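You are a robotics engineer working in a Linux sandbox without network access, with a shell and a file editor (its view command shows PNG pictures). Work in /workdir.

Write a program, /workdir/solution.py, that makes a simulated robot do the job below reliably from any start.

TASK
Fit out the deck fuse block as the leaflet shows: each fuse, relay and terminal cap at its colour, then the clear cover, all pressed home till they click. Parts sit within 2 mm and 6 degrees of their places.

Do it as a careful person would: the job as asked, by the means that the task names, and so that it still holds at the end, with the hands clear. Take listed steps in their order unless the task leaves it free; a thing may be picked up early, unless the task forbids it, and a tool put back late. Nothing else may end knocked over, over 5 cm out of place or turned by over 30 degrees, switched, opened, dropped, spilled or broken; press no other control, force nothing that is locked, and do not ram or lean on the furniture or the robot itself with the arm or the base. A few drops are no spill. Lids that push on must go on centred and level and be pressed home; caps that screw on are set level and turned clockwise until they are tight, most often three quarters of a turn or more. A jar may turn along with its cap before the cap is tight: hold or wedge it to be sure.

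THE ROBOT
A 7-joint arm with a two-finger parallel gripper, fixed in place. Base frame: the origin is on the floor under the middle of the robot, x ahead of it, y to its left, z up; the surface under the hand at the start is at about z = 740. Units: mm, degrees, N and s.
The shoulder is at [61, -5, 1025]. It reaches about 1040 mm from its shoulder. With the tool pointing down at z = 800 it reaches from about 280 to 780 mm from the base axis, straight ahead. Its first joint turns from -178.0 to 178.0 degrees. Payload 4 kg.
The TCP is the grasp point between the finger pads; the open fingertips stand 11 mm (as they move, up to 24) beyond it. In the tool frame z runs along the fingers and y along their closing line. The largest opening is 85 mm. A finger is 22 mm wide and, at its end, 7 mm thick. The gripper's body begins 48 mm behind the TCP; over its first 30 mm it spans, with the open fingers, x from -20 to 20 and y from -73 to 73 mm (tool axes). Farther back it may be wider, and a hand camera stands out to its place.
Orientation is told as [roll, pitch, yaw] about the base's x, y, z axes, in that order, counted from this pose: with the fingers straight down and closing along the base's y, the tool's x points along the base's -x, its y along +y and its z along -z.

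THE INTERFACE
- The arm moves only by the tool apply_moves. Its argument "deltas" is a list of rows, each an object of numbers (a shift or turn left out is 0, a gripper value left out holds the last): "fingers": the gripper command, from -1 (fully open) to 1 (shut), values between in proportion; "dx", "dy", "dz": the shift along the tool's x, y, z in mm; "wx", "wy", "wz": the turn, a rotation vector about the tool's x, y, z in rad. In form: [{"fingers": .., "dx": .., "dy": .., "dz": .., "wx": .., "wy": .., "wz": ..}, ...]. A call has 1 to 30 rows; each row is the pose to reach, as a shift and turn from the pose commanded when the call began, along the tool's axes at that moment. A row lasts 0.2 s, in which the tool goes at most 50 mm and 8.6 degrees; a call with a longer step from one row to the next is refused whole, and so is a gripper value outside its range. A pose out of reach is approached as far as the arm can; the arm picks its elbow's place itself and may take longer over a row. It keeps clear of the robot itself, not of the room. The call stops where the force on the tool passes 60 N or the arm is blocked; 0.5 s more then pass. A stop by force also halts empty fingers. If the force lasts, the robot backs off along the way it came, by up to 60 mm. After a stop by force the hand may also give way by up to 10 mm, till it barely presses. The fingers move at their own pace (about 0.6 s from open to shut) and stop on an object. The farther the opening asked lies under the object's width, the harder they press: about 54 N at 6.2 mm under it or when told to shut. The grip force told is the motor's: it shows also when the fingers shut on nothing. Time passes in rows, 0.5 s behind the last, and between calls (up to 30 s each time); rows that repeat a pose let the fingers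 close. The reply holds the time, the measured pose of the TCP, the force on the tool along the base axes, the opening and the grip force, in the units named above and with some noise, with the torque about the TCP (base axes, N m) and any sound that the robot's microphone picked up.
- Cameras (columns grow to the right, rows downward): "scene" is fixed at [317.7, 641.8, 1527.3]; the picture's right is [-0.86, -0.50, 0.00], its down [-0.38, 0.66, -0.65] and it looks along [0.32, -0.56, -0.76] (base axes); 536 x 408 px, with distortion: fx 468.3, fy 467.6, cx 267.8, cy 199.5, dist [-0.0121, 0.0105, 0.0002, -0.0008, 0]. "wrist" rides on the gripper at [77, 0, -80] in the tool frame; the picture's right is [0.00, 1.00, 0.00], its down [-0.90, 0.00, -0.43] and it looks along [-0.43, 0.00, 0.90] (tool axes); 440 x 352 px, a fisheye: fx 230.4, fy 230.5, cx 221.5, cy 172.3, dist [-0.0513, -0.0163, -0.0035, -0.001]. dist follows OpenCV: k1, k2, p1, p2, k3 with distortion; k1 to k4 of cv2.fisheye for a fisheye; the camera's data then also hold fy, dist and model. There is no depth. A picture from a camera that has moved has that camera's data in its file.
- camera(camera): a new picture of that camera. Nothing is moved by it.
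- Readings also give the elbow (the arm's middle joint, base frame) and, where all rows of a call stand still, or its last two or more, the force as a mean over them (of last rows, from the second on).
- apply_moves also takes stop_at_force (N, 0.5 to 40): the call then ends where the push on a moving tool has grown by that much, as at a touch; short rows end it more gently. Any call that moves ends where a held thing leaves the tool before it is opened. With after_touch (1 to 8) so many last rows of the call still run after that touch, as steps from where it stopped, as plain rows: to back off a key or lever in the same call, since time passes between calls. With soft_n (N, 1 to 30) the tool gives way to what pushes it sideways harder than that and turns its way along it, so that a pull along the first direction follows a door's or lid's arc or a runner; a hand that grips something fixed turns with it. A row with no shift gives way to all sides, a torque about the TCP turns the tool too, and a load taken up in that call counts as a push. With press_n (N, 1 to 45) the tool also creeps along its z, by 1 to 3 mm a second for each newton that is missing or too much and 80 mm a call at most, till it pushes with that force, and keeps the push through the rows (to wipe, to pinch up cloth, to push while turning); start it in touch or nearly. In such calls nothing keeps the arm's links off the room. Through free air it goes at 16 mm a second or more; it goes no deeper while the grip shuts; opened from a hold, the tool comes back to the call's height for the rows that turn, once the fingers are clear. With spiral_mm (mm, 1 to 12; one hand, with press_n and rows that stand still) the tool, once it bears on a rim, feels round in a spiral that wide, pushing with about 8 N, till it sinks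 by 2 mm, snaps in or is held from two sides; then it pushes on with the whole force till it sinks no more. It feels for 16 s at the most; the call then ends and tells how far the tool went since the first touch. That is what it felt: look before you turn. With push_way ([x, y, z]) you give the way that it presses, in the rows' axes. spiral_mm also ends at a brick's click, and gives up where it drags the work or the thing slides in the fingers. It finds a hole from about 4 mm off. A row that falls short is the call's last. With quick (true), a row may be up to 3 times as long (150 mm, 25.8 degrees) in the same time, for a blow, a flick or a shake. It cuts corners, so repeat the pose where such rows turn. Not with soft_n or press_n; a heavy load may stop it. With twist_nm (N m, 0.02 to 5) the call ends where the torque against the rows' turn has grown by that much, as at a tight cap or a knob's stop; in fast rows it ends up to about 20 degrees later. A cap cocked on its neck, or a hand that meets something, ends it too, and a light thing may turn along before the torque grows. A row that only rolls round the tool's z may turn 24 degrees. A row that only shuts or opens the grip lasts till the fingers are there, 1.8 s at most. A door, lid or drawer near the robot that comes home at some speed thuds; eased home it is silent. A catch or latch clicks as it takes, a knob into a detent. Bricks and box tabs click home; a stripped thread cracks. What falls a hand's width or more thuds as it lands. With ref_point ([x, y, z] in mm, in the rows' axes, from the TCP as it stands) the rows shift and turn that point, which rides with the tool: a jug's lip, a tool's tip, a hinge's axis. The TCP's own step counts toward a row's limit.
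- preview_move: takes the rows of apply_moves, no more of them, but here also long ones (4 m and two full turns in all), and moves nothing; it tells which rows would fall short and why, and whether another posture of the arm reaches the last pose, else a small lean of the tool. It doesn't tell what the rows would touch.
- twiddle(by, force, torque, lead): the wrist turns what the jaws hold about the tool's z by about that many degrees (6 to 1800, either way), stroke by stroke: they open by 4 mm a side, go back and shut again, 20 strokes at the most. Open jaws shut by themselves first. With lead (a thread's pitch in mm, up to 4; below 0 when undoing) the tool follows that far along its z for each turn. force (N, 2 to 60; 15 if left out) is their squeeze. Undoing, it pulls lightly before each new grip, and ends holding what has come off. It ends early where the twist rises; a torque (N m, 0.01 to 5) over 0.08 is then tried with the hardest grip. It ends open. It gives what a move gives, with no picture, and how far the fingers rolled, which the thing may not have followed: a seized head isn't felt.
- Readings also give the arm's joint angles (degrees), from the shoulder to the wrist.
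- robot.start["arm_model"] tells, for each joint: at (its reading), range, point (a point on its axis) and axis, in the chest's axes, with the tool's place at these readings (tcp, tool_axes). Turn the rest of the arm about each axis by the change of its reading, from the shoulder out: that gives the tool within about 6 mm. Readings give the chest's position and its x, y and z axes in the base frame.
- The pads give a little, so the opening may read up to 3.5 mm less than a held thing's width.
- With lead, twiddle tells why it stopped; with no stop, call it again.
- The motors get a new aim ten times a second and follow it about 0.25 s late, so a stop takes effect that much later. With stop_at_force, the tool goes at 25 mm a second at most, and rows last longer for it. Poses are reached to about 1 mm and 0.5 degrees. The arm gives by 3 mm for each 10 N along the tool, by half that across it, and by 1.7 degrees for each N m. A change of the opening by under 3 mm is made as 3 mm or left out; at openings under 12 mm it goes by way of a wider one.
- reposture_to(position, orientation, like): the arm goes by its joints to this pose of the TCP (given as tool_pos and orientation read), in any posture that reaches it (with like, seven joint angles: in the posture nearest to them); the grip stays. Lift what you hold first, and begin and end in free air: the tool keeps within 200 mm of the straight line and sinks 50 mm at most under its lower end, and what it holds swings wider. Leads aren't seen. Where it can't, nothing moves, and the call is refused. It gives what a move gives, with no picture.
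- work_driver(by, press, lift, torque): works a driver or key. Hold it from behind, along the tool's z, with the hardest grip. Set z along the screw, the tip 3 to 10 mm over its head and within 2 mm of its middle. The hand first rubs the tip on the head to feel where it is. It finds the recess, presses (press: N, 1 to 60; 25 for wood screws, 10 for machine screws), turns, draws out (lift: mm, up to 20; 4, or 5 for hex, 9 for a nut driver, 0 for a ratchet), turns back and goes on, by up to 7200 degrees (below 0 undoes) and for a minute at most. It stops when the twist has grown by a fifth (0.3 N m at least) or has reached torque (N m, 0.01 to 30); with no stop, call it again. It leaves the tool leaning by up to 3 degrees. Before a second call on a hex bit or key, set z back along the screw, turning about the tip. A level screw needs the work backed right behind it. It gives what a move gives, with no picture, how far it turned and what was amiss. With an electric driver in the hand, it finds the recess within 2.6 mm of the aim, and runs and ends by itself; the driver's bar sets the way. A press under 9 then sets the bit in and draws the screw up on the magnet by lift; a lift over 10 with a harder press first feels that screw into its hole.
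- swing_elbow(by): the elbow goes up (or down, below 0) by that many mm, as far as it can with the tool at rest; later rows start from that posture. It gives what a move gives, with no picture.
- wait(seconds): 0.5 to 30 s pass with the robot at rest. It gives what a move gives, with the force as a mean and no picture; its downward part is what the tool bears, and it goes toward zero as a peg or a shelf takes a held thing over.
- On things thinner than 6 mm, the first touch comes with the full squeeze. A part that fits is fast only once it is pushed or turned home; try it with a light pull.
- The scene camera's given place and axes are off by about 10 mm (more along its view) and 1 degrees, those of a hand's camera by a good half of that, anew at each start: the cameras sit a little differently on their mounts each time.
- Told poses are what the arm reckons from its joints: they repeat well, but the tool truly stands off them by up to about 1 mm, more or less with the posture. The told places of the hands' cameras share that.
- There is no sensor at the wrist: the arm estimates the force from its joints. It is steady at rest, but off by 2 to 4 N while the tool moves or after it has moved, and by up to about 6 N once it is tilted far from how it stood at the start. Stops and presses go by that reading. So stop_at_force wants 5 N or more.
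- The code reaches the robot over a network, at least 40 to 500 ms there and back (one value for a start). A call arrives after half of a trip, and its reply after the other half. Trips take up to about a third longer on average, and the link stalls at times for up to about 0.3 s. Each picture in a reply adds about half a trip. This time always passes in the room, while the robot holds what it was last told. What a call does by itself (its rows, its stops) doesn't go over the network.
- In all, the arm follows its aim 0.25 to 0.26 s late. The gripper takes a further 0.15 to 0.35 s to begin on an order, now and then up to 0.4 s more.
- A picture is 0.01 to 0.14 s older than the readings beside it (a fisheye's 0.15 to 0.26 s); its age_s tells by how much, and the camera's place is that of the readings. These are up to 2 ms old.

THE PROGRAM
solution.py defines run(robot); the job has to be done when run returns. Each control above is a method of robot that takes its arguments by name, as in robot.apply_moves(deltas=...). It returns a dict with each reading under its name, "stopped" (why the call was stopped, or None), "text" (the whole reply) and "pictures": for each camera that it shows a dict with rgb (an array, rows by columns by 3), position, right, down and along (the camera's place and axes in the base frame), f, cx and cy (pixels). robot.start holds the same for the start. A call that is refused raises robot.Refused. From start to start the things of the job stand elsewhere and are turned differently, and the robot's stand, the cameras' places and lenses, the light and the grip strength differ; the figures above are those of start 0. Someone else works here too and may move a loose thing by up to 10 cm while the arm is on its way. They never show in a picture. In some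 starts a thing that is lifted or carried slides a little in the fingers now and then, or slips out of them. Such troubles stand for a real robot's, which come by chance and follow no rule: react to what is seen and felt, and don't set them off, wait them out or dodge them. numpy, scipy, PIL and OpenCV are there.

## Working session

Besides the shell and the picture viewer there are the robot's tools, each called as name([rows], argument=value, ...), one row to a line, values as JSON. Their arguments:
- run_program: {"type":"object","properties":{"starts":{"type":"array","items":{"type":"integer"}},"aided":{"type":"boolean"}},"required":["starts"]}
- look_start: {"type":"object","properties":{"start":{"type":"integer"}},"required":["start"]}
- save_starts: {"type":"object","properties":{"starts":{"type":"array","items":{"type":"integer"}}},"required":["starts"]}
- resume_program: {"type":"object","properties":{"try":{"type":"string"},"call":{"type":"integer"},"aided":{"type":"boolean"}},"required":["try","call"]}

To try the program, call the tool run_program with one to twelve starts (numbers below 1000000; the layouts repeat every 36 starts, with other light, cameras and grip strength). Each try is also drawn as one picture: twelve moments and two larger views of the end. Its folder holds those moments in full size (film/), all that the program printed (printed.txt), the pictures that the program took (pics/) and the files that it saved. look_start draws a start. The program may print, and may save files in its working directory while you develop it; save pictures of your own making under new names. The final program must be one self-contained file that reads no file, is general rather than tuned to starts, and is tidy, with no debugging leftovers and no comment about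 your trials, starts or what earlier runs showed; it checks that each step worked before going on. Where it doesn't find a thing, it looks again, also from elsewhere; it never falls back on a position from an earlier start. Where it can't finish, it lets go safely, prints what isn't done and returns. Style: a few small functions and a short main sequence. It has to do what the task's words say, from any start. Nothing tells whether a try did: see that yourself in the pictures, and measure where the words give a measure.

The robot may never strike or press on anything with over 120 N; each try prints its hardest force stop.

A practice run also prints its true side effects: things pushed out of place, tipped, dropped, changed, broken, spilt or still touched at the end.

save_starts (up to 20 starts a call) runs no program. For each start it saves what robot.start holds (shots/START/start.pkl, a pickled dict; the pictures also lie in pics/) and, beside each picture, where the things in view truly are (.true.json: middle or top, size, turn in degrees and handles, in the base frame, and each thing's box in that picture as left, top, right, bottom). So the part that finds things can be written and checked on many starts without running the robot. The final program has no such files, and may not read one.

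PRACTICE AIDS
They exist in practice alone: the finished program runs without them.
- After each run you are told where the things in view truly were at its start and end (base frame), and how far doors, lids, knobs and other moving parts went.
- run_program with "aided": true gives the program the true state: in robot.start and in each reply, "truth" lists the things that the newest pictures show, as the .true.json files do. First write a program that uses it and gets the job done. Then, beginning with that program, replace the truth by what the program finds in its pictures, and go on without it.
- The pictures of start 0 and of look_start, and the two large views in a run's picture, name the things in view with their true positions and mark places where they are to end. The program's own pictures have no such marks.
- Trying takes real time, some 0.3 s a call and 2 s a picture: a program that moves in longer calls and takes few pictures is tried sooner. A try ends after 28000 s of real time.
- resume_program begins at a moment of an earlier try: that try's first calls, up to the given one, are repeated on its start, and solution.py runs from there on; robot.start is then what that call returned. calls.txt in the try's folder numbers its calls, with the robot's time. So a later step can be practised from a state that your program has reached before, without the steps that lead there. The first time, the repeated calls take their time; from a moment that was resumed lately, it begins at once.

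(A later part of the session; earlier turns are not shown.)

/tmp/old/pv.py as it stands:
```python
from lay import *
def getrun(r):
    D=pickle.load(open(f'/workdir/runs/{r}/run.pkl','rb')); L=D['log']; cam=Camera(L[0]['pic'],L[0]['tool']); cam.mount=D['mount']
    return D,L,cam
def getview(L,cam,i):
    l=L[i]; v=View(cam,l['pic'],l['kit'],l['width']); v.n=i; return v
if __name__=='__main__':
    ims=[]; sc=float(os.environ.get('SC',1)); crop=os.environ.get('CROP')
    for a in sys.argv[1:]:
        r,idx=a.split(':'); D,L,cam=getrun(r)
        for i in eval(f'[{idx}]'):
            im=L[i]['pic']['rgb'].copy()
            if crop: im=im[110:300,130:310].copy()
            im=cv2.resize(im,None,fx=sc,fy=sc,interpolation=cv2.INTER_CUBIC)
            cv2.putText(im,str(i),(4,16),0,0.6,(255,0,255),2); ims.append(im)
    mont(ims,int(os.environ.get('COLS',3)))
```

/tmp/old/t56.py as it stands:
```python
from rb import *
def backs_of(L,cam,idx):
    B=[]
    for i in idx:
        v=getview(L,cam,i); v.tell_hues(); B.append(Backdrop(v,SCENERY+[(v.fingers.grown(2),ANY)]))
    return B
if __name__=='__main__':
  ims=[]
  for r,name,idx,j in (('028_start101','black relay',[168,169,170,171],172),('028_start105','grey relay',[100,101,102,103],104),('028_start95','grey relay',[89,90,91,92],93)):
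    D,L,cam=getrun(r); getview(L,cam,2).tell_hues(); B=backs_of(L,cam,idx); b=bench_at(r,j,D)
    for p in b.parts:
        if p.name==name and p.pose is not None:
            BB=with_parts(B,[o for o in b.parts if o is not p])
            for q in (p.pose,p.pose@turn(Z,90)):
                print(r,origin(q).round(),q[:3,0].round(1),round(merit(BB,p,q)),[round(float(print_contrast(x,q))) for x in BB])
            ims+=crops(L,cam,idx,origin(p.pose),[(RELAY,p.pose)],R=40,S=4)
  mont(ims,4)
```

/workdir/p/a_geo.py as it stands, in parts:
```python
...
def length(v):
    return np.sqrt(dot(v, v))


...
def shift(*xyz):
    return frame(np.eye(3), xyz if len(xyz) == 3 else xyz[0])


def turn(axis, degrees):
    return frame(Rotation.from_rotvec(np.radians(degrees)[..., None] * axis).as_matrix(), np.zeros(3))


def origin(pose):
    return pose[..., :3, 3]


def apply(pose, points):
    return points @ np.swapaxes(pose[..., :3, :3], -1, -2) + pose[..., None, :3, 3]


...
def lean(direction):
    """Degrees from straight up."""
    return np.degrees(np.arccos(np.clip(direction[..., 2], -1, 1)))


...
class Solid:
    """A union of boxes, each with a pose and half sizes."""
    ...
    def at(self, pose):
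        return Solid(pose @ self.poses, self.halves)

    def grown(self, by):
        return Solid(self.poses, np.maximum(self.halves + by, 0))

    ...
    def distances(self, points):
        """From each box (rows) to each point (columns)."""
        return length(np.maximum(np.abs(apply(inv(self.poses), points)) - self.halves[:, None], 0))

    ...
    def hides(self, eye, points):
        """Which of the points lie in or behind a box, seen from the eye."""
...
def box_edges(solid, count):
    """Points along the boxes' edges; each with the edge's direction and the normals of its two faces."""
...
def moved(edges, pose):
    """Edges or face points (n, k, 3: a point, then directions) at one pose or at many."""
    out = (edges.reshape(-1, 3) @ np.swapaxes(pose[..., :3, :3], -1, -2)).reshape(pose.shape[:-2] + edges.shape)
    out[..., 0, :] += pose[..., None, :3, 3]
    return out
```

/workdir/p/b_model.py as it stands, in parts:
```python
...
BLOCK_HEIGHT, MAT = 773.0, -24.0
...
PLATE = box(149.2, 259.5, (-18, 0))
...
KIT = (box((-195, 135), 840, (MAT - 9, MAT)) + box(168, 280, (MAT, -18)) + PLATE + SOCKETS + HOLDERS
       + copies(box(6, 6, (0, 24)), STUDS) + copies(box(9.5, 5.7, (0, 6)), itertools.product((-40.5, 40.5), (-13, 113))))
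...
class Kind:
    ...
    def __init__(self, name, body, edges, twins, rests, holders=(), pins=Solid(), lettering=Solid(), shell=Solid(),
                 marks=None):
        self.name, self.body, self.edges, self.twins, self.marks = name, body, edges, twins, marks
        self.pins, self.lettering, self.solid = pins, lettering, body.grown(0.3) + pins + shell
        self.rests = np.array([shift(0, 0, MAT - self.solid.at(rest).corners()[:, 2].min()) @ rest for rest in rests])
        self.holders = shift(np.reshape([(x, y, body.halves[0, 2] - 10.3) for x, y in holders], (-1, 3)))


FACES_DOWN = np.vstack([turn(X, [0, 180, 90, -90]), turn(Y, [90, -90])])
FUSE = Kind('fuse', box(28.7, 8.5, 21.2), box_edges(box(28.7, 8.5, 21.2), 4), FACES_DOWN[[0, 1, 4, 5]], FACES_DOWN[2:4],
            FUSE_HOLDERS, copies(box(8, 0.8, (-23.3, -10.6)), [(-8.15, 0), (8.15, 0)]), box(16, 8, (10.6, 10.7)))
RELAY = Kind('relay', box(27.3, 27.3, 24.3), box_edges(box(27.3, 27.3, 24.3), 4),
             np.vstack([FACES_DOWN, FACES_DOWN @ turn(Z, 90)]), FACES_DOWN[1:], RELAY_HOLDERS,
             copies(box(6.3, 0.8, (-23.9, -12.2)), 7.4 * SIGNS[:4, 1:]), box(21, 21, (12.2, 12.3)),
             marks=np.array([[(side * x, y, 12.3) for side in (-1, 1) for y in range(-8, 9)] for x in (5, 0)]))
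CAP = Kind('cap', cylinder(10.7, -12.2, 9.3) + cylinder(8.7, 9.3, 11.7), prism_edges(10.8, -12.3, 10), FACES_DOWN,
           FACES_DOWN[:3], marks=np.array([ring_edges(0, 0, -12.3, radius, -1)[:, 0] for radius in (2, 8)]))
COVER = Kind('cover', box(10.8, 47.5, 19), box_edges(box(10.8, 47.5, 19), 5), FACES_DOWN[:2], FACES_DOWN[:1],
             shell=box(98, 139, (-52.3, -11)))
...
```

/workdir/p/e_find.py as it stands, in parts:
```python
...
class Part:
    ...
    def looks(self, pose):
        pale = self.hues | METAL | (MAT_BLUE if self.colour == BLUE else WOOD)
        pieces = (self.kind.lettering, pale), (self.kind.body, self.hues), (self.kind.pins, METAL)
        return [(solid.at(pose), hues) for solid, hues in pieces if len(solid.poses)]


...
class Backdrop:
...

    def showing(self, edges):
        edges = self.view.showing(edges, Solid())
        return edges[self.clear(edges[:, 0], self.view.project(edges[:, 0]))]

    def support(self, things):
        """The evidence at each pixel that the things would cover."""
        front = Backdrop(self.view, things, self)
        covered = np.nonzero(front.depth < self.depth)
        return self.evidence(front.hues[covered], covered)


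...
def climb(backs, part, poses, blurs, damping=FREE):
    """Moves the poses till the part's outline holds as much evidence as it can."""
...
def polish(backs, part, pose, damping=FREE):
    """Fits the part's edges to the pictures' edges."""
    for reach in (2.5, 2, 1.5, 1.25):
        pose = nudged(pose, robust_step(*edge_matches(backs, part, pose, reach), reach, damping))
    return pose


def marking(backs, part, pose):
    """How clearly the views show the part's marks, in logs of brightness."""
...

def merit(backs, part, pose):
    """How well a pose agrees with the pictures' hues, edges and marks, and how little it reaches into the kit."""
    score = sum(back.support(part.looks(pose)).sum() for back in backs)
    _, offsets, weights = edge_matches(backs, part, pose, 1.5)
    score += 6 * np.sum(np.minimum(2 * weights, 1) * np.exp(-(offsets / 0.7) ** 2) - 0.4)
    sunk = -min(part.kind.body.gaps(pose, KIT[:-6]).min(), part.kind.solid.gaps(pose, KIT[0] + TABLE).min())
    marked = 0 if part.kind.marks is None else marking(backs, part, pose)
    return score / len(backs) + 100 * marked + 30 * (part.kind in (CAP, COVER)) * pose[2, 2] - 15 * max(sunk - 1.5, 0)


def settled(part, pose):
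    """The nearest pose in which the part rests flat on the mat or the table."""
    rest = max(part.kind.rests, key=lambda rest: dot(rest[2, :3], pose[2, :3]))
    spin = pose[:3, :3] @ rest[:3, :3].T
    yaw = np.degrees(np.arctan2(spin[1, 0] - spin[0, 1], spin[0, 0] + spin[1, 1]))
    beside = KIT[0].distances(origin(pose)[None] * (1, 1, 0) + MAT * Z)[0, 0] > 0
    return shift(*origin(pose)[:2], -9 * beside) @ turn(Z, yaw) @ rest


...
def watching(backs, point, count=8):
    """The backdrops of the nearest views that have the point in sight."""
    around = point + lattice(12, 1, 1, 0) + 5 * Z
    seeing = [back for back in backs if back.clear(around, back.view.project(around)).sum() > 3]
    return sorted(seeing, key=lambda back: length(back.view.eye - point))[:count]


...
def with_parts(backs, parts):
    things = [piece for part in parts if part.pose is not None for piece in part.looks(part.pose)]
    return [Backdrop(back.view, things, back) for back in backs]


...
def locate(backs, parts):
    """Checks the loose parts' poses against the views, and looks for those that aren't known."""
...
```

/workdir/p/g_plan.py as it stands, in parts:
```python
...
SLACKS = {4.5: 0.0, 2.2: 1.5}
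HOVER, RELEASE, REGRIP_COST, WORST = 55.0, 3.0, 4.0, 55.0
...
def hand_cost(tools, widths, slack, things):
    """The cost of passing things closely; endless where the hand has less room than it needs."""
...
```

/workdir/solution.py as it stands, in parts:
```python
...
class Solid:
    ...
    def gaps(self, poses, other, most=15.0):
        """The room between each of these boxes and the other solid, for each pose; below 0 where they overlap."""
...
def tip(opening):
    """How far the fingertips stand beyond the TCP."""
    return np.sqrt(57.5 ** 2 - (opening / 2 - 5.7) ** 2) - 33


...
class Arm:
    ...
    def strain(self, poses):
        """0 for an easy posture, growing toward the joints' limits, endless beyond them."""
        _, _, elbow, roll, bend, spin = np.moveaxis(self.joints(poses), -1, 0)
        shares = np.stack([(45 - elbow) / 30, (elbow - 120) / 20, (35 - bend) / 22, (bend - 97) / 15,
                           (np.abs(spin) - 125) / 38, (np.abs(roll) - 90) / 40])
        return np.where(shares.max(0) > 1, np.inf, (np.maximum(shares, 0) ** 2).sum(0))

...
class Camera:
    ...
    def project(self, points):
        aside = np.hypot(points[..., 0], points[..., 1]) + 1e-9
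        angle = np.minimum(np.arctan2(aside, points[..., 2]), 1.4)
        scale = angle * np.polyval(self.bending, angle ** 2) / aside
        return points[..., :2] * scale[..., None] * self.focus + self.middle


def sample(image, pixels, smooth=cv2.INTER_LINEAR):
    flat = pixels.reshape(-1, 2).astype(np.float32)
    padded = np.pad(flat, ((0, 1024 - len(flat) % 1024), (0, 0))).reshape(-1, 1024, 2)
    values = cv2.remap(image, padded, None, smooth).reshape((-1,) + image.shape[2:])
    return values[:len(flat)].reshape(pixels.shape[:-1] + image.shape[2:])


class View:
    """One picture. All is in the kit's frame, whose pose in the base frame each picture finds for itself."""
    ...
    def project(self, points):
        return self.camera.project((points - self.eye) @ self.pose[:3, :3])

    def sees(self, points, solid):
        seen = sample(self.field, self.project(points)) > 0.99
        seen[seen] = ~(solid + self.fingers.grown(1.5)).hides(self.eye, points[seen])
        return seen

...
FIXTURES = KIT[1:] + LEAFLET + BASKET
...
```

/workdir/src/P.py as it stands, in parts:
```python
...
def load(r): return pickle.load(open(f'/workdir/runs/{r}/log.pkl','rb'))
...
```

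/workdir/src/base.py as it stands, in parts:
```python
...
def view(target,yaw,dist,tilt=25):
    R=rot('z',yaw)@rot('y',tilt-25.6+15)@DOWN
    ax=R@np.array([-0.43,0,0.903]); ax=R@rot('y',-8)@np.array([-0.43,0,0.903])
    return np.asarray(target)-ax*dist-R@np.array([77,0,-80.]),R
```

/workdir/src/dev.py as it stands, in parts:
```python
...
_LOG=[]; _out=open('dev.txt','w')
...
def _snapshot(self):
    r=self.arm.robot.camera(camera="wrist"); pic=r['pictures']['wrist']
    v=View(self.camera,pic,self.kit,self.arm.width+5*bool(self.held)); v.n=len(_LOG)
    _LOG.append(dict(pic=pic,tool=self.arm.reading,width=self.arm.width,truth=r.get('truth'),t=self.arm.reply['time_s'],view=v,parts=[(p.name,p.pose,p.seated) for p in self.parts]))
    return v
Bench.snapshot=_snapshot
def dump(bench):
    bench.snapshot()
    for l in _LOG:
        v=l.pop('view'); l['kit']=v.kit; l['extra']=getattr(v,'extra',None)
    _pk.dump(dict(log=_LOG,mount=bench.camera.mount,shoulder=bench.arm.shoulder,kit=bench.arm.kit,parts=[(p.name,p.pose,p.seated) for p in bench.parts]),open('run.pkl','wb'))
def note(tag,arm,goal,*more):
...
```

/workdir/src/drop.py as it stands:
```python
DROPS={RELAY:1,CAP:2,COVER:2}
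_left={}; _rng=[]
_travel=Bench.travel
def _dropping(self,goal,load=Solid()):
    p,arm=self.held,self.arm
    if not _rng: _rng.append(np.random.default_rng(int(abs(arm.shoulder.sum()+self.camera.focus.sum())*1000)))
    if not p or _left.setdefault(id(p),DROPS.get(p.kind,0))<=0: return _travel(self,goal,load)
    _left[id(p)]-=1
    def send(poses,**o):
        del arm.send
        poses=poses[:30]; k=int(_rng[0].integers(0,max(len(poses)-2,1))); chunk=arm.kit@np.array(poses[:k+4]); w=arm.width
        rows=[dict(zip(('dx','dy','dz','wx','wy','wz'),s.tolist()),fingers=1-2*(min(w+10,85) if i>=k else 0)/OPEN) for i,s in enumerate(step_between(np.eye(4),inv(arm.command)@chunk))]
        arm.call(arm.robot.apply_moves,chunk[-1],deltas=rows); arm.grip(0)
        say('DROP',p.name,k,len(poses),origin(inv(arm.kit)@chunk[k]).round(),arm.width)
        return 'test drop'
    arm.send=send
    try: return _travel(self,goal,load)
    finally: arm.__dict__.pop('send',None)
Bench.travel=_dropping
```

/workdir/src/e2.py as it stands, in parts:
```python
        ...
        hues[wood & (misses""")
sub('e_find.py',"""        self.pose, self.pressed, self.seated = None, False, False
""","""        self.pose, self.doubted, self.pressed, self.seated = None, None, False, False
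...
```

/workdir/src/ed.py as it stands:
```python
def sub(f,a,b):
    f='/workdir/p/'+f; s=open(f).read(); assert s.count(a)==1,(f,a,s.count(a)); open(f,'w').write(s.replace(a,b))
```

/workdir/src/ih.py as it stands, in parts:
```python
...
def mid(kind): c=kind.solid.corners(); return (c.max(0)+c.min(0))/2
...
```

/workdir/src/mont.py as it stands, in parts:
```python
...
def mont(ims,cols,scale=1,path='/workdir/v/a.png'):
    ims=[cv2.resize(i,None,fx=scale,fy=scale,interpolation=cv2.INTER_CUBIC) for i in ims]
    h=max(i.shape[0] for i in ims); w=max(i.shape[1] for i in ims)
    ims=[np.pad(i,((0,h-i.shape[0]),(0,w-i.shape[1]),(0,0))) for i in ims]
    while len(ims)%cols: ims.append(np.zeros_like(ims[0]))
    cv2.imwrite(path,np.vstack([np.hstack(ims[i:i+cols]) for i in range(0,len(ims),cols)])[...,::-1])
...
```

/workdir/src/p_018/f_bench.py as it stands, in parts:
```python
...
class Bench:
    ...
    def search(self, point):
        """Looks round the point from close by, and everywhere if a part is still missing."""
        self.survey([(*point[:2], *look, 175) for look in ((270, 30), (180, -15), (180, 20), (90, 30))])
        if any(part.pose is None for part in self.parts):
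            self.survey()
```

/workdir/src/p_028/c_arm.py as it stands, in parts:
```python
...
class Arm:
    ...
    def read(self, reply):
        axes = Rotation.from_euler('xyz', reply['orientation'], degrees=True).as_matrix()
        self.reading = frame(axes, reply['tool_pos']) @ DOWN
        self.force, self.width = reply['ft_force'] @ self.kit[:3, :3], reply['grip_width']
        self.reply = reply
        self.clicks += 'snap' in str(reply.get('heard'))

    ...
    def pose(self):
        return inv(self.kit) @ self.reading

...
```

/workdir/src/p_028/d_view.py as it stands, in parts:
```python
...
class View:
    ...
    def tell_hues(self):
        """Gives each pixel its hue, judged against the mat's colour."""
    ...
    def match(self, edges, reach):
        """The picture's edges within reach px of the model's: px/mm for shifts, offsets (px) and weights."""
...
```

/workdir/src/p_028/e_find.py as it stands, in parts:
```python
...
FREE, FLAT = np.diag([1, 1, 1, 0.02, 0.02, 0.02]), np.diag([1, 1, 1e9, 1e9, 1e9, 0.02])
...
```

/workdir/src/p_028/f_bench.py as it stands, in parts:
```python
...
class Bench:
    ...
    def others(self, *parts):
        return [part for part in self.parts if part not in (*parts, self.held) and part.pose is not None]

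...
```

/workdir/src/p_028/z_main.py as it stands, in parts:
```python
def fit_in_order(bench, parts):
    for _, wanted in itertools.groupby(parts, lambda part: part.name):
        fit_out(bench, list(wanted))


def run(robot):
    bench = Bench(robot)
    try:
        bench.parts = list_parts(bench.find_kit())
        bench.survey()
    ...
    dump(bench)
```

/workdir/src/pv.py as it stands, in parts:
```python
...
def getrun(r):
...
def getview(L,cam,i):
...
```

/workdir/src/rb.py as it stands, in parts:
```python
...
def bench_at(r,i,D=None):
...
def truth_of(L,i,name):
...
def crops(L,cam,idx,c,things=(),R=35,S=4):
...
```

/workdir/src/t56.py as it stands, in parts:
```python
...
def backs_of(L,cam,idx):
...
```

```bash
cd /workdir/src; cat > /tmp/e.py <<'E'
from ed import sub
sub('e_find.py','''rests flat on the mat or the table."""''','''rests flat on the block's face, the mat or the table."""''')
sub('e_find.py','''    beside = KIT[0].distances(origin(pose)[None] * (1, 1, 0) + MAT * Z)[0, 0] > 0
    return shift(*origin(pose)[:2], -9 * beside) @ turn(Z, yaw) @ rest
''','''    over = (KIT[0] + PLATE).grown(100 * Z).distances(origin(pose)[None])[:, 0] == 0
    return shift(*origin(pose)[:2], over @ (9, -MAT) - 9) @ turn(Z, yaw) @ rest
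''')
sub('b_model.py','''FACES_DOWN[[0, 1, 4, 5]], FACES_DOWN[2:4],''','''FACES_DOWN[[0, 1, 4, 5]], FACES_DOWN[1:],''')
sub('b_model.py','''           FACES_DOWN[:3], marks''','''           FACES_DOWN, marks''')
E
PYTHONPATH=. python /tmp/e.py; cat > t64.py <<'E'
from t56 import *
ims=[]
for r,name,i0 in (('028_start95','black relay',101),('028_start95','black relay',113),('028_start105','grey relay',88)):
    D,L,cam=getrun(r); getview(L,cam,2).tell_hues(); b=bench_at(r,i0,D); idx=range(i0,i0+4)
    p=next(p for p in b.parts if p.name==name and p.pose is None); B=backs_of(L,cam,idx); locate(B,b.parts)
    print(r,i0,origin(p.pose).round(),p.pose[:3,2],[truth_of(L,i,name) for i in (i0,i0+3)])
    BB=with_parts(watching(B,origin(p.pose)),b.others(p))
    print([ (round(merit(BB,p,q)),round(marking(BB,p,q),2)) for q in [polish(BB,p,p.pose@t) for t in RELAY.twins]])
    ims+=crops(L,cam,idx,origin(p.pose),[(RELAY,p.pose)],R=45,S=3)
mont(ims,4)
E
OMP_NUM_THREADS=1 python t64.py && echo ok
```

```text
028_start95 101 [ 23. 155.  -9.] [ 0.  -1.   0.1] [[(array([ 84.7, 392.9,  -9.6]), 90, -15.0), (array([ 23.3, 149. ,  -7.6]), 95, 91.0)], [(array([ 84.5, 392.8,  -9.7]), 90, -15.0), (array([ 23.1, 148.9,  -7.7]), 95, 91.0)]]
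[(639, np.float64(0.5)), (606, np.float64(-0.0)), (466, np.float64(-0.0)), (383, np.float64(-0.0)), (405, np.float64(-0.0)), (452, np.float64(-0.0)), (584, np.float64(-0.15)), (566, np.float64(-0.0)), (496, np.float64(-0.0)), (382, np.float64(0.0)), (377, np.float64(-0.0)), (446, np.float64(-0.0))]
028_start95 113 [ 81. 324. -10.] [-0.38 -0.93 -0.  ] [[(array([ 80. , 318.7,  -9.8]), 90, -23.0), (array([ 45.3, -55.3,  21.2]), 0, -90.0)], [(array([ 80.1, 318.7, -10. ]), 90, -23.0), (array([ 45. , -55.2,  21. ]), 0, -90.0)]]
[(853, np.float64(0.01)), (843, np.float64(-0.0)), (689, np.float64(-0.0)), (726, np.float64(-0.0)), (804, np.float64(-0.0)), (697, np.float64(0.01)), (844, np.float64(0.16)), (802, np.float64(-0.0)), (644, np.float64(-0.0)), (721, np.float64(-0.0)), (774, np.float64(-0.0)), (697, np.float64(-0.0))]
028_start105 88 [-147.   39.  -12.] [ 0. -0. -1.] [[(array([-145.2,   42.7,   -9.5]), 90, -180.0)], [(array([-145.4,   42.7,   -9.4]), 90, -180.0)]]
[(1412, np.float64(0.0)), (1287, np.float64(-0.0)), (1188, np.float64(0.0)), (1094, np.float64(0.0)), (1359, np.float64(-0.01)), (1429, np.float64(0.05)), (1400, np.float64(0.0)), (1286, np.float64(-0.0)), (1241, np.float64(0.0)), (1199, np.float64(0.0)), (1229, np.float64(0.02)), (1359, np.float64(-0.02))]
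ok
```

View /workdir/v/a.png

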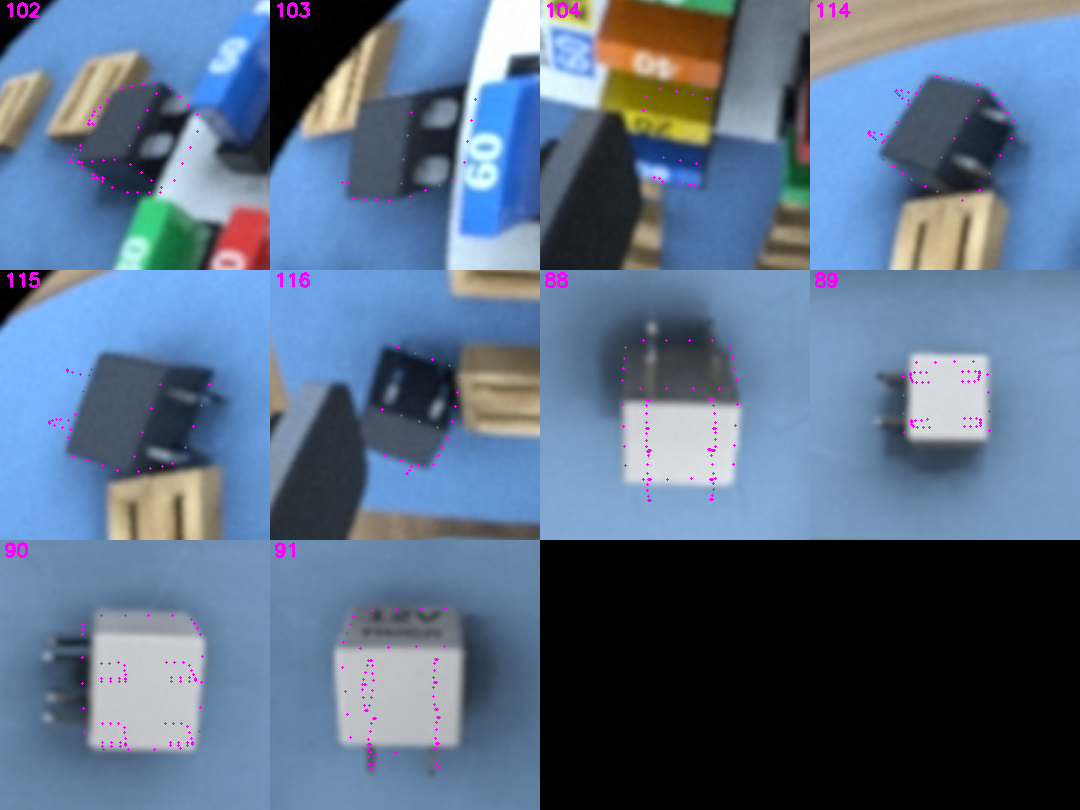

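```bash
cd /workdir/src; cat > t65.py <<'E'
from t56 import *
def pin_score(backs,p,pose):
    e=box_edges(p.kind.pins,3); e=e[np.abs(e[:,1,2])>0.5]; g=n=0
    for back in backs:
        E=back.showing(moved(e,pose)); E=E[~p.kind.body.at(pose).hides(back.view.eye,E[:,0])] if len(E) else E
        if len(E):
            _,o,w=back.view.match(E,1.5); g+=np.sum(np.minimum(2*w,1)*np.exp(-(o/0.7)**2)); n+=len(E)
    return g/len(backs),n/len(backs)
rows=[]
def case(r,L,B,b,p,T,tag):
    c0=apply(p.pose,mid(p.kind)[None])[0]; t=min(T,key=lambda t:length(t[0]-c0))
    if length(t[0]-c0)>15: return
    BB=with_parts(watching(B,origin(p.pose)),b.others(p))
    P=climb(BB,p,p.pose@p.kind.twins,(3,2,1.5,1)); out=[]
    for q,bonus in [(polish(BB,p,settled(p,q),FLAT),20) for q in P]+[(polish(BB,p,q),0) for q in P]:
        ok=length(apply(q,mid(p.kind)[None])[0]-t[0])<3.2 and abs(lean(q[:3,2])-t[1])<15
        out.append((ok,merit(BB,p,q)+bonus,*pin_score(BB,p,q)))
    rows.append((r,tag,p.name,np.array(out)))
for r in sys.argv[2:]:
    D,L,cam=getrun(r); getview(L,cam,2).tell_hues(); seen=set()
    j=next(i for i,l in enumerate(L) if any(q[1] is not None for q in l['parts']))
    B=backs_of(L,cam,range(7,j)); b=bench_at(r,j,D)
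    for p in b.parts:
        if p.kind in(RELAY,FUSE) and p.pose is not None and lean(p.pose[:3,2])>20:
            T=sum((truth_of(L,i,p.name) for i in range(j-6,j)),[])
            if T: case(r,L,B,b,p,T,'first')
    i=j
    while i<len(L)-4:
        miss=[k for k,q in enumerate(L[i]['parts']) if q[1] is None]
        if not miss: i+=1; continue
        idx=[]
        while i<len(L) and all(L[i]['parts'][k][1] is None for k in miss): idx.append(i); i+=1
        for k in miss:
            name=L[idx[0]]['parts'][k][0]; T=sum((truth_of(L,m,name) for m in idx[:4]),[])
            if name.split()[1] in('cap','cover') or not T or sum(s==name for s in list(x[2] for x in rows if x[0]==r))>6: continue
            b=bench_at(r,idx[0],D); p=b.parts[k]; B=backs_of(L,cam,idx[:4]); locate(B,b.parts)
            if p.pose is not None: case(r,L,B,b,p,T,idx[0])
pickle.dump(rows,open(sys.argv[1],'wb'))
E
cat > t66.py <<'E'
import pickle,numpy as np
R=pickle.load(open('/tmp/r1.pkl','rb'))+pickle.load(open('/tmp/r2.pkl','rb'))
R=[r for r in R if r[3][:,0].any() and not r[3][:,0].all()]; print(len(R))
for kind in('relay','fuse'):
  for W,c in((0,0),(6,.4),(6,.25),(12,.4),(12,.25),(12,.15),(20,.25),(20,.15)):
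    M=[]
    for r,tag,n,o in R:
        if n.endswith(kind):
            s=o[:,1]+W*(o[:,2]-c*o[:,3]); ok=o[:,0]>0; M.append((round(s[ok].max()-s[~ok].max()),r[-3:],tag))
    M.sort(key=lambda m:m[0]); print(kind,W,c,len(M),'median',M[len(M)//2][0],' '.join(f'{m[0]}({m[1]}:{m[2]})' for m in M[:6]))
E
export OMP_NUM_THREADS=1; (timeout 570 python t65.py /tmp/r1.pkl 028_start95 028_start101 028_start164 025_start58 025_start60 025_start61 > o1.txt 2>&1 & timeout 570 python t65.py /tmp/r2.pkl 028_start105 028_start106 025_start62 025_start63 025_start64 025_start68 024_start45 > o2.txt 2>&1; wait); cat o1.txt o2.txt; python t66.py
```

```text
146
relay 0 0 52 median 131 -38(t95:101) -11(t95:113) -8(105:140) 1(105:122) 2(105:88) 2(105:107)
relay 6 0.4 52 median 158 -32(t95:101) -19(t95:113) 17(105:88) 25(105:140) 33(105:107) 33(105:122)
relay 6 0.25 52 median 153 -26(t95:101) 0(t95:113) 20(105:88) 29(105:140) 36(105:122) 38(105:107)
relay 12 0.4 52 median 188 -26(t95:113) -25(t95:101) 31(105:88) 57(105:140) 64(105:107) 64(105:122)
relay 12 0.25 52 median 191 -13(t95:101) 11(t95:113) 39(105:88) 57(164:91) 59(t95:89) 62(105:140)
relay 12 0.15 52 median 195 -6(t95:101) 36(t95:89) 36(t95:113) 36(164:91) 43(105:88) 62(t68:first)
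relay 20 0.25 52 median 216 3(t95:101) 26(t95:113) 47(164:91) 61(t95:89) 62(105:88) 75(t68:first)
relay 20 0.15 52 median 242 12(164:91) 16(t95:101) 22(t95:89) 51(t68:first) 68(t95:113) 70(105:88)
fuse 0 0 94 median 237 10(164:39) 28(164:33) 51(t64:64) 70(t64:48) 89(t58:first) 90(164:first)
fuse 6 0.4 94 median 258 18(164:39) 44(164:33) 75(t64:48) 75(t64:64) 89(t58:first) 112(t61:82)
fuse 6 0.25 94 median 257 19(164:39) 44(164:33) 73(t64:48) 73(t64:64) 98(t58:first) 113(t61:82)
fuse 12 0.4 94 median 285 27(164:39) 59(164:33) 80(t64:48) 89(t58:first) 100(t64:64) 128(t61:82)
fuse 12 0.25 94 median 289 29(164:39) 60(164:33) 77(t64:48) 95(t64:64) 107(t58:first) 131(t61:82)
fuse 12 0.15 94 median 291 30(164:39) 60(164:33) 75(t64:48) 92(t64:64) 119(t58:first) 132(t61:82)
fuse 20 0.25 94 median 329 41(164:39) 81(164:33) 82(t64:48) 124(t58:first) 124(t64:64) 154(t61:82)
fuse 20 0.15 94 median 326 44(164:39) 79(t64:48) 81(164:33) 119(t64:64) 145(t58:first) 157(t61:82)
```

```bash
cd /workdir/src; cat > /tmp/e.py <<'E'
from ed import sub
sub('e_find.py','''    def showing(self, edges):
        edges = self.view.showing(edges, Solid())
''','''    def showing(self, edges, solid=Solid()):
        edges = self.view.showing(edges, solid)
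''')
s=open('/workdir/p/e_find.py').read()
a=s.index("def merit"); b=s.index("    sunk = ")
s=s[:a]+'''def sharpness(back, edges, toll):
    """How many of the edge points the view shows in their places, less a toll for each."""
    _, offsets, weights = back.view.match(edges, 1.5)
    return np.sum(np.minimum(2 * weights, 1) * np.exp(-(offsets / 0.7) ** 2) - toll)


def merit(backs, part, pose):
    """How well a pose agrees with the pictures' hues, edges and marks, and how little it reaches into the kit."""
    edges, pins, body = moved(part.kind.edges, pose), moved(part.kind.pin_edges, pose), part.kind.body.at(pose)
    score = sum(back.support(part.looks(pose)).sum() + 6 * sharpness(back, back.showing(edges), 0.4)
                + 18 * sharpness(back, back.showing(pins, body), 0.25) for back in backs)
'''+s[b:]
open('/workdir/p/e_find.py','w').write(s)
sub('b_model.py','''        self.rests = np.array([shift(0, 0, MAT''','''        self.pin_edges = box_edges(pins, 3).reshape(-1, 3, 12, 4, 3)[:, 2].reshape(-1, 4, 3)
        self.rests = np.array([shift(0, 0, MAT''')
E
PYTHONPATH=. python /tmp/e.py; cat > t63.py <<'E'
from t56 import *
for r in sys.argv[1:]:
    D,L,cam=getrun(r); getview(L,cam,2).tell_hues()
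    j=next(i for i,l in enumerate(L) if any(q[1] is not None for q in l['parts']))
    B=backs_of(L,cam,range(7,j)); b=bench_at(r,j,D); old=[(p.name,p.pose) for p in b.parts]
    for p in b.parts: p.pose=None
    t=time.time(); locate(B,b.parts); o=[]
    for p in b.parts:
        Q=[q for n,q in old if n==p.name and q is not None]
        if p.pose is None: o.append(f'{p.name}:None(old {len(Q)})'); continue
        if not Q: o.append(f'{p.name}:new'); continue
        q=min(Q,key=lambda q:length(origin(q)-origin(p.pose))); d=length(origin(q)-origin(p.pose))
        a=np.degrees(np.arccos(min(1,q[:3,2]@p.pose[:3,2]))); ax=0 if p.kind is CAP else np.degrees(np.arccos(min(1,abs(q[:3,0]@p.pose[:3,0]))))
        if d>0.8 or max(a,ax)>3:
            T=sum((truth_of(L,i,p.name) for i in range(j-8,j)),[]); c=lambda q:apply(q,mid(p.kind)[None])[0]
            o.append(f'{p.name}@{origin(p.pose).round()} d{d:.1f} a{a:.0f} x{ax:.0f}'+(f' err new {min(length(c(p.pose)-t[0]) for t in T):.1f} old {min(length(c(q)-t[0]) for t in T):.1f}' if T else ''))
    print(r,round(time.time()-t),'; '.join(o),flush=True)
E
export OMP_NUM_THREADS=1; python -c "
from P import *
print(FUSE.pin_edges.shape,RELAY.pin_edges.shape,CAP.pin_edges.shape,np.unique(RELAY.pin_edges[:,1],axis=0))"; R=($(ls ../runs/02[5-8]*/run.pkl | cut -d/ -f3)); (python t63.py ${R[@]:0:13} > o1.txt 2>&1 & python t63.py ${R[@]:13} > o2.txt 2>&1; wait); cat o1.txt o2.txt
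```

```text
(24, 4, 3) (48, 4, 3) (0, 4, 3) [[0. 0. 1.]]
Still running in the background as job /tmp/bash_jobs.1000/7db6525cc626 (pid 15305).
```

```bash
cd /workdir/src; cat o1.txt o2.txt | cut -c1-250
```

```text
025_start58 48 orange fuse@[-146.  260.  -19.] d0.9 a2 x2 err new 0.9 old 0.6; black relay@[ 70. 353. -10.] d0.7 a4 x1 err new 1.7 old 1.3
025_start60 47 blue fuse@[-45. 191.  -0.] d1.3 a0 x0 err new 1.0 old 0.6; yellow fuse@[-45. 335.  -0.] d0.9 a1 x1 err new 0.8 old 0.4; orange fuse@[-45. 263.  -0.] d0.8 a1 x0 err new 0.7 old 0.4; orange fuse@[-115.  263.   -0.] d0.8 a2 x1 err new 0.9
025_start61 46 black relay:None(old 1)
025_start62 46 yellow fuse@[-152.  295.  -19.] d1.1 a0 x0 err new 0.6 old 0.8; yellow fuse@[-46. 335.   1.] d0.8 a1 x0 err new 0.7 old 0.6; orange fuse@[-45. 262.   1.] d0.8 a0 x0 err new 0.5 old 0.5; orange fuse@[-115.  262.    1.] d0.8 a1 x1 err ne
025_start63 47 
025_start64 43 green fuse@[-58. 394. -18.] d1.0 a2 x1 err new 1.8 old 1.1; green fuse@[-91. 403. -19.] d0.9 a1 x1 err new 1.5 old 1.0; black relay@[ 83. 199.  -9.] d0.9 a0 x1 err new 1.1 old 0.5
025_start66 43 
025_start68 44 blue fuse@[-82. 180. -19.] d0.9 a1 x1 err new 1.0 old 0.8; blue fuse@[-139.  143.  -19.] d0.5 a5 x3 err new 1.9 old 1.1; orange fuse@[-76. 291. -12.] d0.5 a3 x1 err new 0.8 old 0.4; green fuse@[-152.  317.  -19.] d0.9 a1 x1 err new 1.0
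026_start76 45 grey relay@[ 46. 258.   1.] d1.1 a1 x1
026_start79 45 blue fuse:new; blue fuse:new
026_start85 50 
026_start87 47 
026_start88 48 black relay@[ 93. 213. -11.] d0.9 a1 x1; black cap@[-112. -321.  -11.] d0.8 a0 x0
026_start89 48 
027_start108 45 
027_start110 48 blue fuse@[-116.  112.  -19.] d0.8 a2 x1; yellow fuse@[-121.  359.  -18.] d1.6 a0 x2; black relay@[129. 163.  -9.] d1.3 a1 x1
027_start114 44 
027_start116 43 
027_start118 44 
027_start119 44 
027_start126 44 yellow fuse:None(old 1)
027_start128 45 
028_start101 46 
028_start105 47 blue fuse@[-150.  174.  -19.] d1.1 a1 x1 err new 1.4 old 0.4; blue fuse@[-44. 191.   0.] d0.9 a1 x0 err new 0.2 old 0.5; orange fuse@[-76. 319. -19.] d1.1 a1 x1 err new 0.5 old 0.6; orange fuse@[-115.  263.   -0.] d1.0 a1 x1 err new 0
028_start106 48 black relay@[ 46. 367.  -9.] d1.3 a4 x1 err new 1.3 old 0.2
028_start164 49 yellow fuse@[-29. 402. -19.] d1.0 a1 x1 err new 0.7 old 0.6; orange fuse@[-57. 274.  -6.] d1.5 a0 x0 err new 1.7 old 0.5; orange fuse@[-116.  263.    1.] d0.9 a0 x0 err new 1.1 old 0.4; black cap@[-147. -255.  -11.] d0.9 a0 x0 err new
028_start95 43 
```

```bash
cd /workdir/src; cat > t67.py <<'E'
from t56 import *
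out=[]
for r in sys.argv[2:]:
    D,L,cam=getrun(r); getview(L,cam,2).tell_hues()
    j=next(i for i,l in enumerate(L) if any(q[1] is not None for q in l['parts']))
    B=backs_of(L,cam,range(7,j)); b=bench_at(r,j,D); old=[(p.name,p.pose) for p in b.parts]
    for p in b.parts: p.pose=None
    locate(B,b.parts); E=[]; O=[]
    for p,(n,q) in zip(b.parts,old):
        T=sum((truth_of(L,i,p.name) for i in range(j-12,j)),[])
        for q,A in ((p.pose,E),(q,O)):
            if q is not None and T and p.kind is not COVER:
                c=apply(q,mid(p.kind)[None])[0]; t=min(T,key=lambda t:length(t[0]-c)); A.append(np.r_[c-t[0],lean(q[:3,2])-t[1]])
    for tag,A in(('replay',E),('logged',O)):
        A=np.array(A); print(r,tag,len(A),'mean',A.mean(0),'sd',A.std(0),flush=True)
E
cp t67.py t56.py rb.py /tmp/old/; export OMP_NUM_THREADS=1; R="025_start60 025_start64 025_start68 028_start105 028_start164"; (python t67.py x $R > o1.txt 2>&1 & (cd /tmp/old; python t67.py x $R > /workdir/src/o2.txt 2>&1); wait); echo NEW; cat o1.txt; echo OLD; grep replay o2.txt
```

```text
NEW
025_start60 replay 15 mean [-0.03 -0.4  -0.65  0.65] sd [0.24 0.23 0.33 0.9 ]
025_start60 logged 15 mean [-0.33 -0.24 -0.11  0.49] sd [0.15 0.21 0.24 0.54]
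025_start64 replay 15 mean [ 0.23 -0.31  0.78  0.21] sd [0.27 0.22 0.37 0.83]
025_start64 logged 15 mean [ 0.24 -0.03  0.41  0.52] sd [0.2  0.12 0.24 0.6 ]
025_start68 replay 15 mean [ 0.19 -0.38  0.62  0.78] sd [0.4  0.27 0.27 1.23]
025_start68 logged 15 mean [ 0.19 -0.14  0.4   0.28] sd [0.26 0.23 0.2  0.39]
028_start105 replay 15 mean [-0.38 -0.03 -0.39  0.82] sd [0.47 0.4  0.52 1.44]
028_start105 logged 15 mean [-0.39 -0.19 -0.07  0.42] sd [0.31 0.27 0.14 0.62]
028_start164 replay 15 mean [0.17 0.19 0.19 0.65] sd [0.47 0.26 0.31 0.64]
028_start164 logged 15 mean [0.15 0.21 0.1  0.48] sd [0.38 0.23 0.19 0.61]
OLD
025_start60 replay 15 mean [-0.1  -0.34 -0.5   0.65] sd [0.21 0.27 0.28 0.76]
025_start64 replay 15 mean [ 0.22 -0.3   0.7   0.3 ] sd [0.28 0.23 0.39 0.76]
025_start68 replay 15 mean [ 0.2  -0.4   0.57  0.48] sd [0.39 0.21 0.16 0.76]
028_start105 replay 15 mean [-0.42 -0.06 -0.3   0.77] sd [0.44 0.4  0.46 1.44]
028_start164 replay 15 mean [0.16 0.19 0.19 0.63] sd [0.47 0.26 0.31 0.63]
```

```bash
cd /workdir/src; export OMP_NUM_THREADS=1; (timeout 560 python t62.py 028_start95 028_start101 028_start164 > o1.txt 2>&1 & timeout 560 python t62.py 028_start105 028_start106 > o2.txt 2>&1; wait); cat o1.txt o2.txt | python -c "
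import sys,re,numpy as np
n=0
for l in sys.stdin:
    m=re.search(r'err \[(.*?)\] tilt (\d+) (\d+)',l); n+=1
    if not m or np.linalg.norm([float(x) for x in m[1].split()])>1.7 or abs(int(m[2])-int(m[3]))>4: print(l[:170].strip())
print(n,'cases')"; awk 'length>125{print FILENAME": "FNR": "length": "$0}' ../p/*.py | grep -v "say(" | cut -c1-260
```

```text
164 33 4 blue fuse [-110.   75.   -9.] err [ 1.9  0.3 -0.5] tilt 90 90 x [0. 0. 1.] merit 368 mark False
105 81 4 grey relay [-38. 165.  -8.] err [-2.9  0.5  1.4] tilt 100 90 x [-0.2  0.  -1. ] merit 1668 mark 0.0
105 88 16 grey relay [-146.   44.  -11.] err [-1.1  1.1 -1.7] tilt 91 90 x [-0. -0.  1.] merit 1434 mark 0.04
50 cases
../p/e_find.py: 30: 131:         seen = np.hstack([sample(view.hues, view.project(patches), cv2.INTER_NEAREST) * view.sees(patches, KIT) for view in views])
../p/e_find.py: 191: 126:     poses = [polish([back], part, pose, FLAT) for pose in (part.pose, *climb([back], part, part.pose[None], (3, 2, 1), FLAT))]
../p/g_plan.py: 3: 127: # The room that each box of the open hand and each shut pad needs, and the room beside the part that the open fingers may have.
../p/g_plan.py: 79: 134:     lowest = tools[..., 2, 3] + tip(widths) * tools[..., 2, 2] - 11 * np.abs(tools[..., 2, 0]) - widths / 2 * np.abs(tools[..., 2, 1])
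../p/g_plan.py: 83: 130:         costs[sound] += 3 * np.maximum(arm.strain(tools[sound]), arm.strain(shift(0, 0, 20) @ tools[sound] @ shift(0, 0, -HOVER)))
../p/g_plan.py: 100: 130:             taking = np.array([cost + hand_cost(pose @ holds[new], widths[new], slack, things) for slack, cost in SLACKS.items()])
../p/g_plan.py: 117: 127:     return np.reshape([spot for spot in spots if part.kind.solid.gaps(spot, things + FIXTURES, 25).min() > 20][:2], (-1, 4, 4))
```

```bash
cd /workdir/src; cat > /tmp/e.py <<'E'
from ed import sub
sub('e_find.py','''        seen = np.hstack([sample(view.hues, view.project(patches), cv2.INTER_NEAREST) * view.sees(patches, KIT) for view in views])
''','''        seen = np.hstack([sample(view.hues, view.project(patches), cv2.INTER_NEAREST) * view.sees(patches, KIT)
                          for view in views])
''')
sub('e_find.py','''    poses = [polish([back], part, pose, FLAT) for pose in (part.pose, *climb([back], part, part.pose[None], (3, 2, 1), FLAT))]
    return max([part.pose] + poses, key''','''    climbed, = climb([back], part, part.pose[None], (3, 2, 1), FLAT)
    poses = [part.pose] + [polish([back], part, pose, FLAT) for pose in (part.pose, climbed)]
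    return max(poses, key''')
sub('g_plan.py','''# The room that each box of the open hand and each shut pad needs, and the room beside the part that the open fingers may have.
NEEDS = np.array([0.6, 0.6, 0.6, 0.6, 2, 2, 3, 5, 5, 4, 4, 5, 0.3, 0.3])
''','''# The room that each box of the open hand and each shut pad needs.
NEEDS = np.array([0.6, 0.6, 0.6, 0.6, 2, 2, 3, 5, 5, 4, 4, 5, 0.3, 0.3])
# How far the open fingers may stand off the part, and the cost of that.
''')
sub('g_plan.py','''    lowest = tools[..., 2, 3] + tip(widths) * tools[..., 2, 2] - 11 * np.abs(tools[..., 2, 0]) - widths / 2 * np.abs(tools[..., 2, 1])
''','''    x_up, y_up, z_up, height = np.moveaxis(tools[..., 2, :], -1, 0)
    lowest = height + tip(widths) * z_up - 11 * np.abs(x_up) - widths / 2 * np.abs(y_up)
''')
sub('g_plan.py','''        costs[sound] += 3 * np.maximum(arm.strain(tools[sound]), arm.strain(shift(0, 0, 20) @ tools[sound] @ shift(0, 0, -HOVER)))
''','''        hovering = shift(0, 0, 20) @ tools[sound] @ shift(0, 0, -HOVER)
        costs[sound] += 3 * np.maximum(arm.strain(tools[sound]), arm.strain(hovering))
''')
sub('g_plan.py','''            taking = np.array([cost + hand_cost(pose @ holds[new], widths[new], slack, things) for slack, cost in SLACKS.items()])
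''','''            taking = np.array([cost + hand_cost(pose @ holds[new], widths[new], slack, things)
                               for slack, cost in SLACKS.items()])
''')
sub('g_plan.py','''    return np.reshape([spot for spot in spots if part.kind.solid.gaps(spot, things + FIXTURES, 25).min() > 20][:2], (-1, 4, 4))
''','''    free = [spot for spot in spots if part.kind.solid.gaps(spot, things + FIXTURES, 25).min() > 20]
    return np.reshape(free[:2], (-1, 4, 4))
''')
s=open('dev.py').read()
s=s.replace("view=v,parts","kit=v.kit,extra=None,parts").replace("    return v\nBench","    v.entry=_LOG[-1]\n    return v\n_place=View.place\ndef _placed(self,kit):\n    _place(self,kit)\n    if hasattr(self,'entry'): self.entry['kit']=kit\nView.place=_placed\nBench")
s=s.replace("    for l in _LOG:\n        v=l.pop('view'); l['kit']=v.kit; l['extra']=getattr(v,'extra',None)\n","")
open('dev.py','w').write(s)
E
PYTHONPATH=. python /tmp/e.py; cd ..; OMP_NUM_THREADS=1 timeout 300 bash -c "cd src; python t24.py 3 9 31" | cut -c1-200; src/mk.sh p/[a-y]_*.py src/dev.py src/drop.py p/z_main.py; python -m pyflakes solution.py; grep -c "" solution.py
```

```text
3 24 9 bluf3:26(w34,0) yelf2:22(w29,0) gref2:27(w29,8) blar3:26(w36,20)
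9 26 10 bluf2:25(w29,0) yelf2:24(w29,8) gref2:23(w29,0) gref2:26(w29,33) blar2:21(w28,7)
31 28 13 bluf3:28(w34,0) yelf2:22(w29,0) redf2:22(w29,0) blar2:22(w28,7) blar2:32(w28,22) blar2:26(w28,53)
1523
python3.13: No module named pyflakes
```

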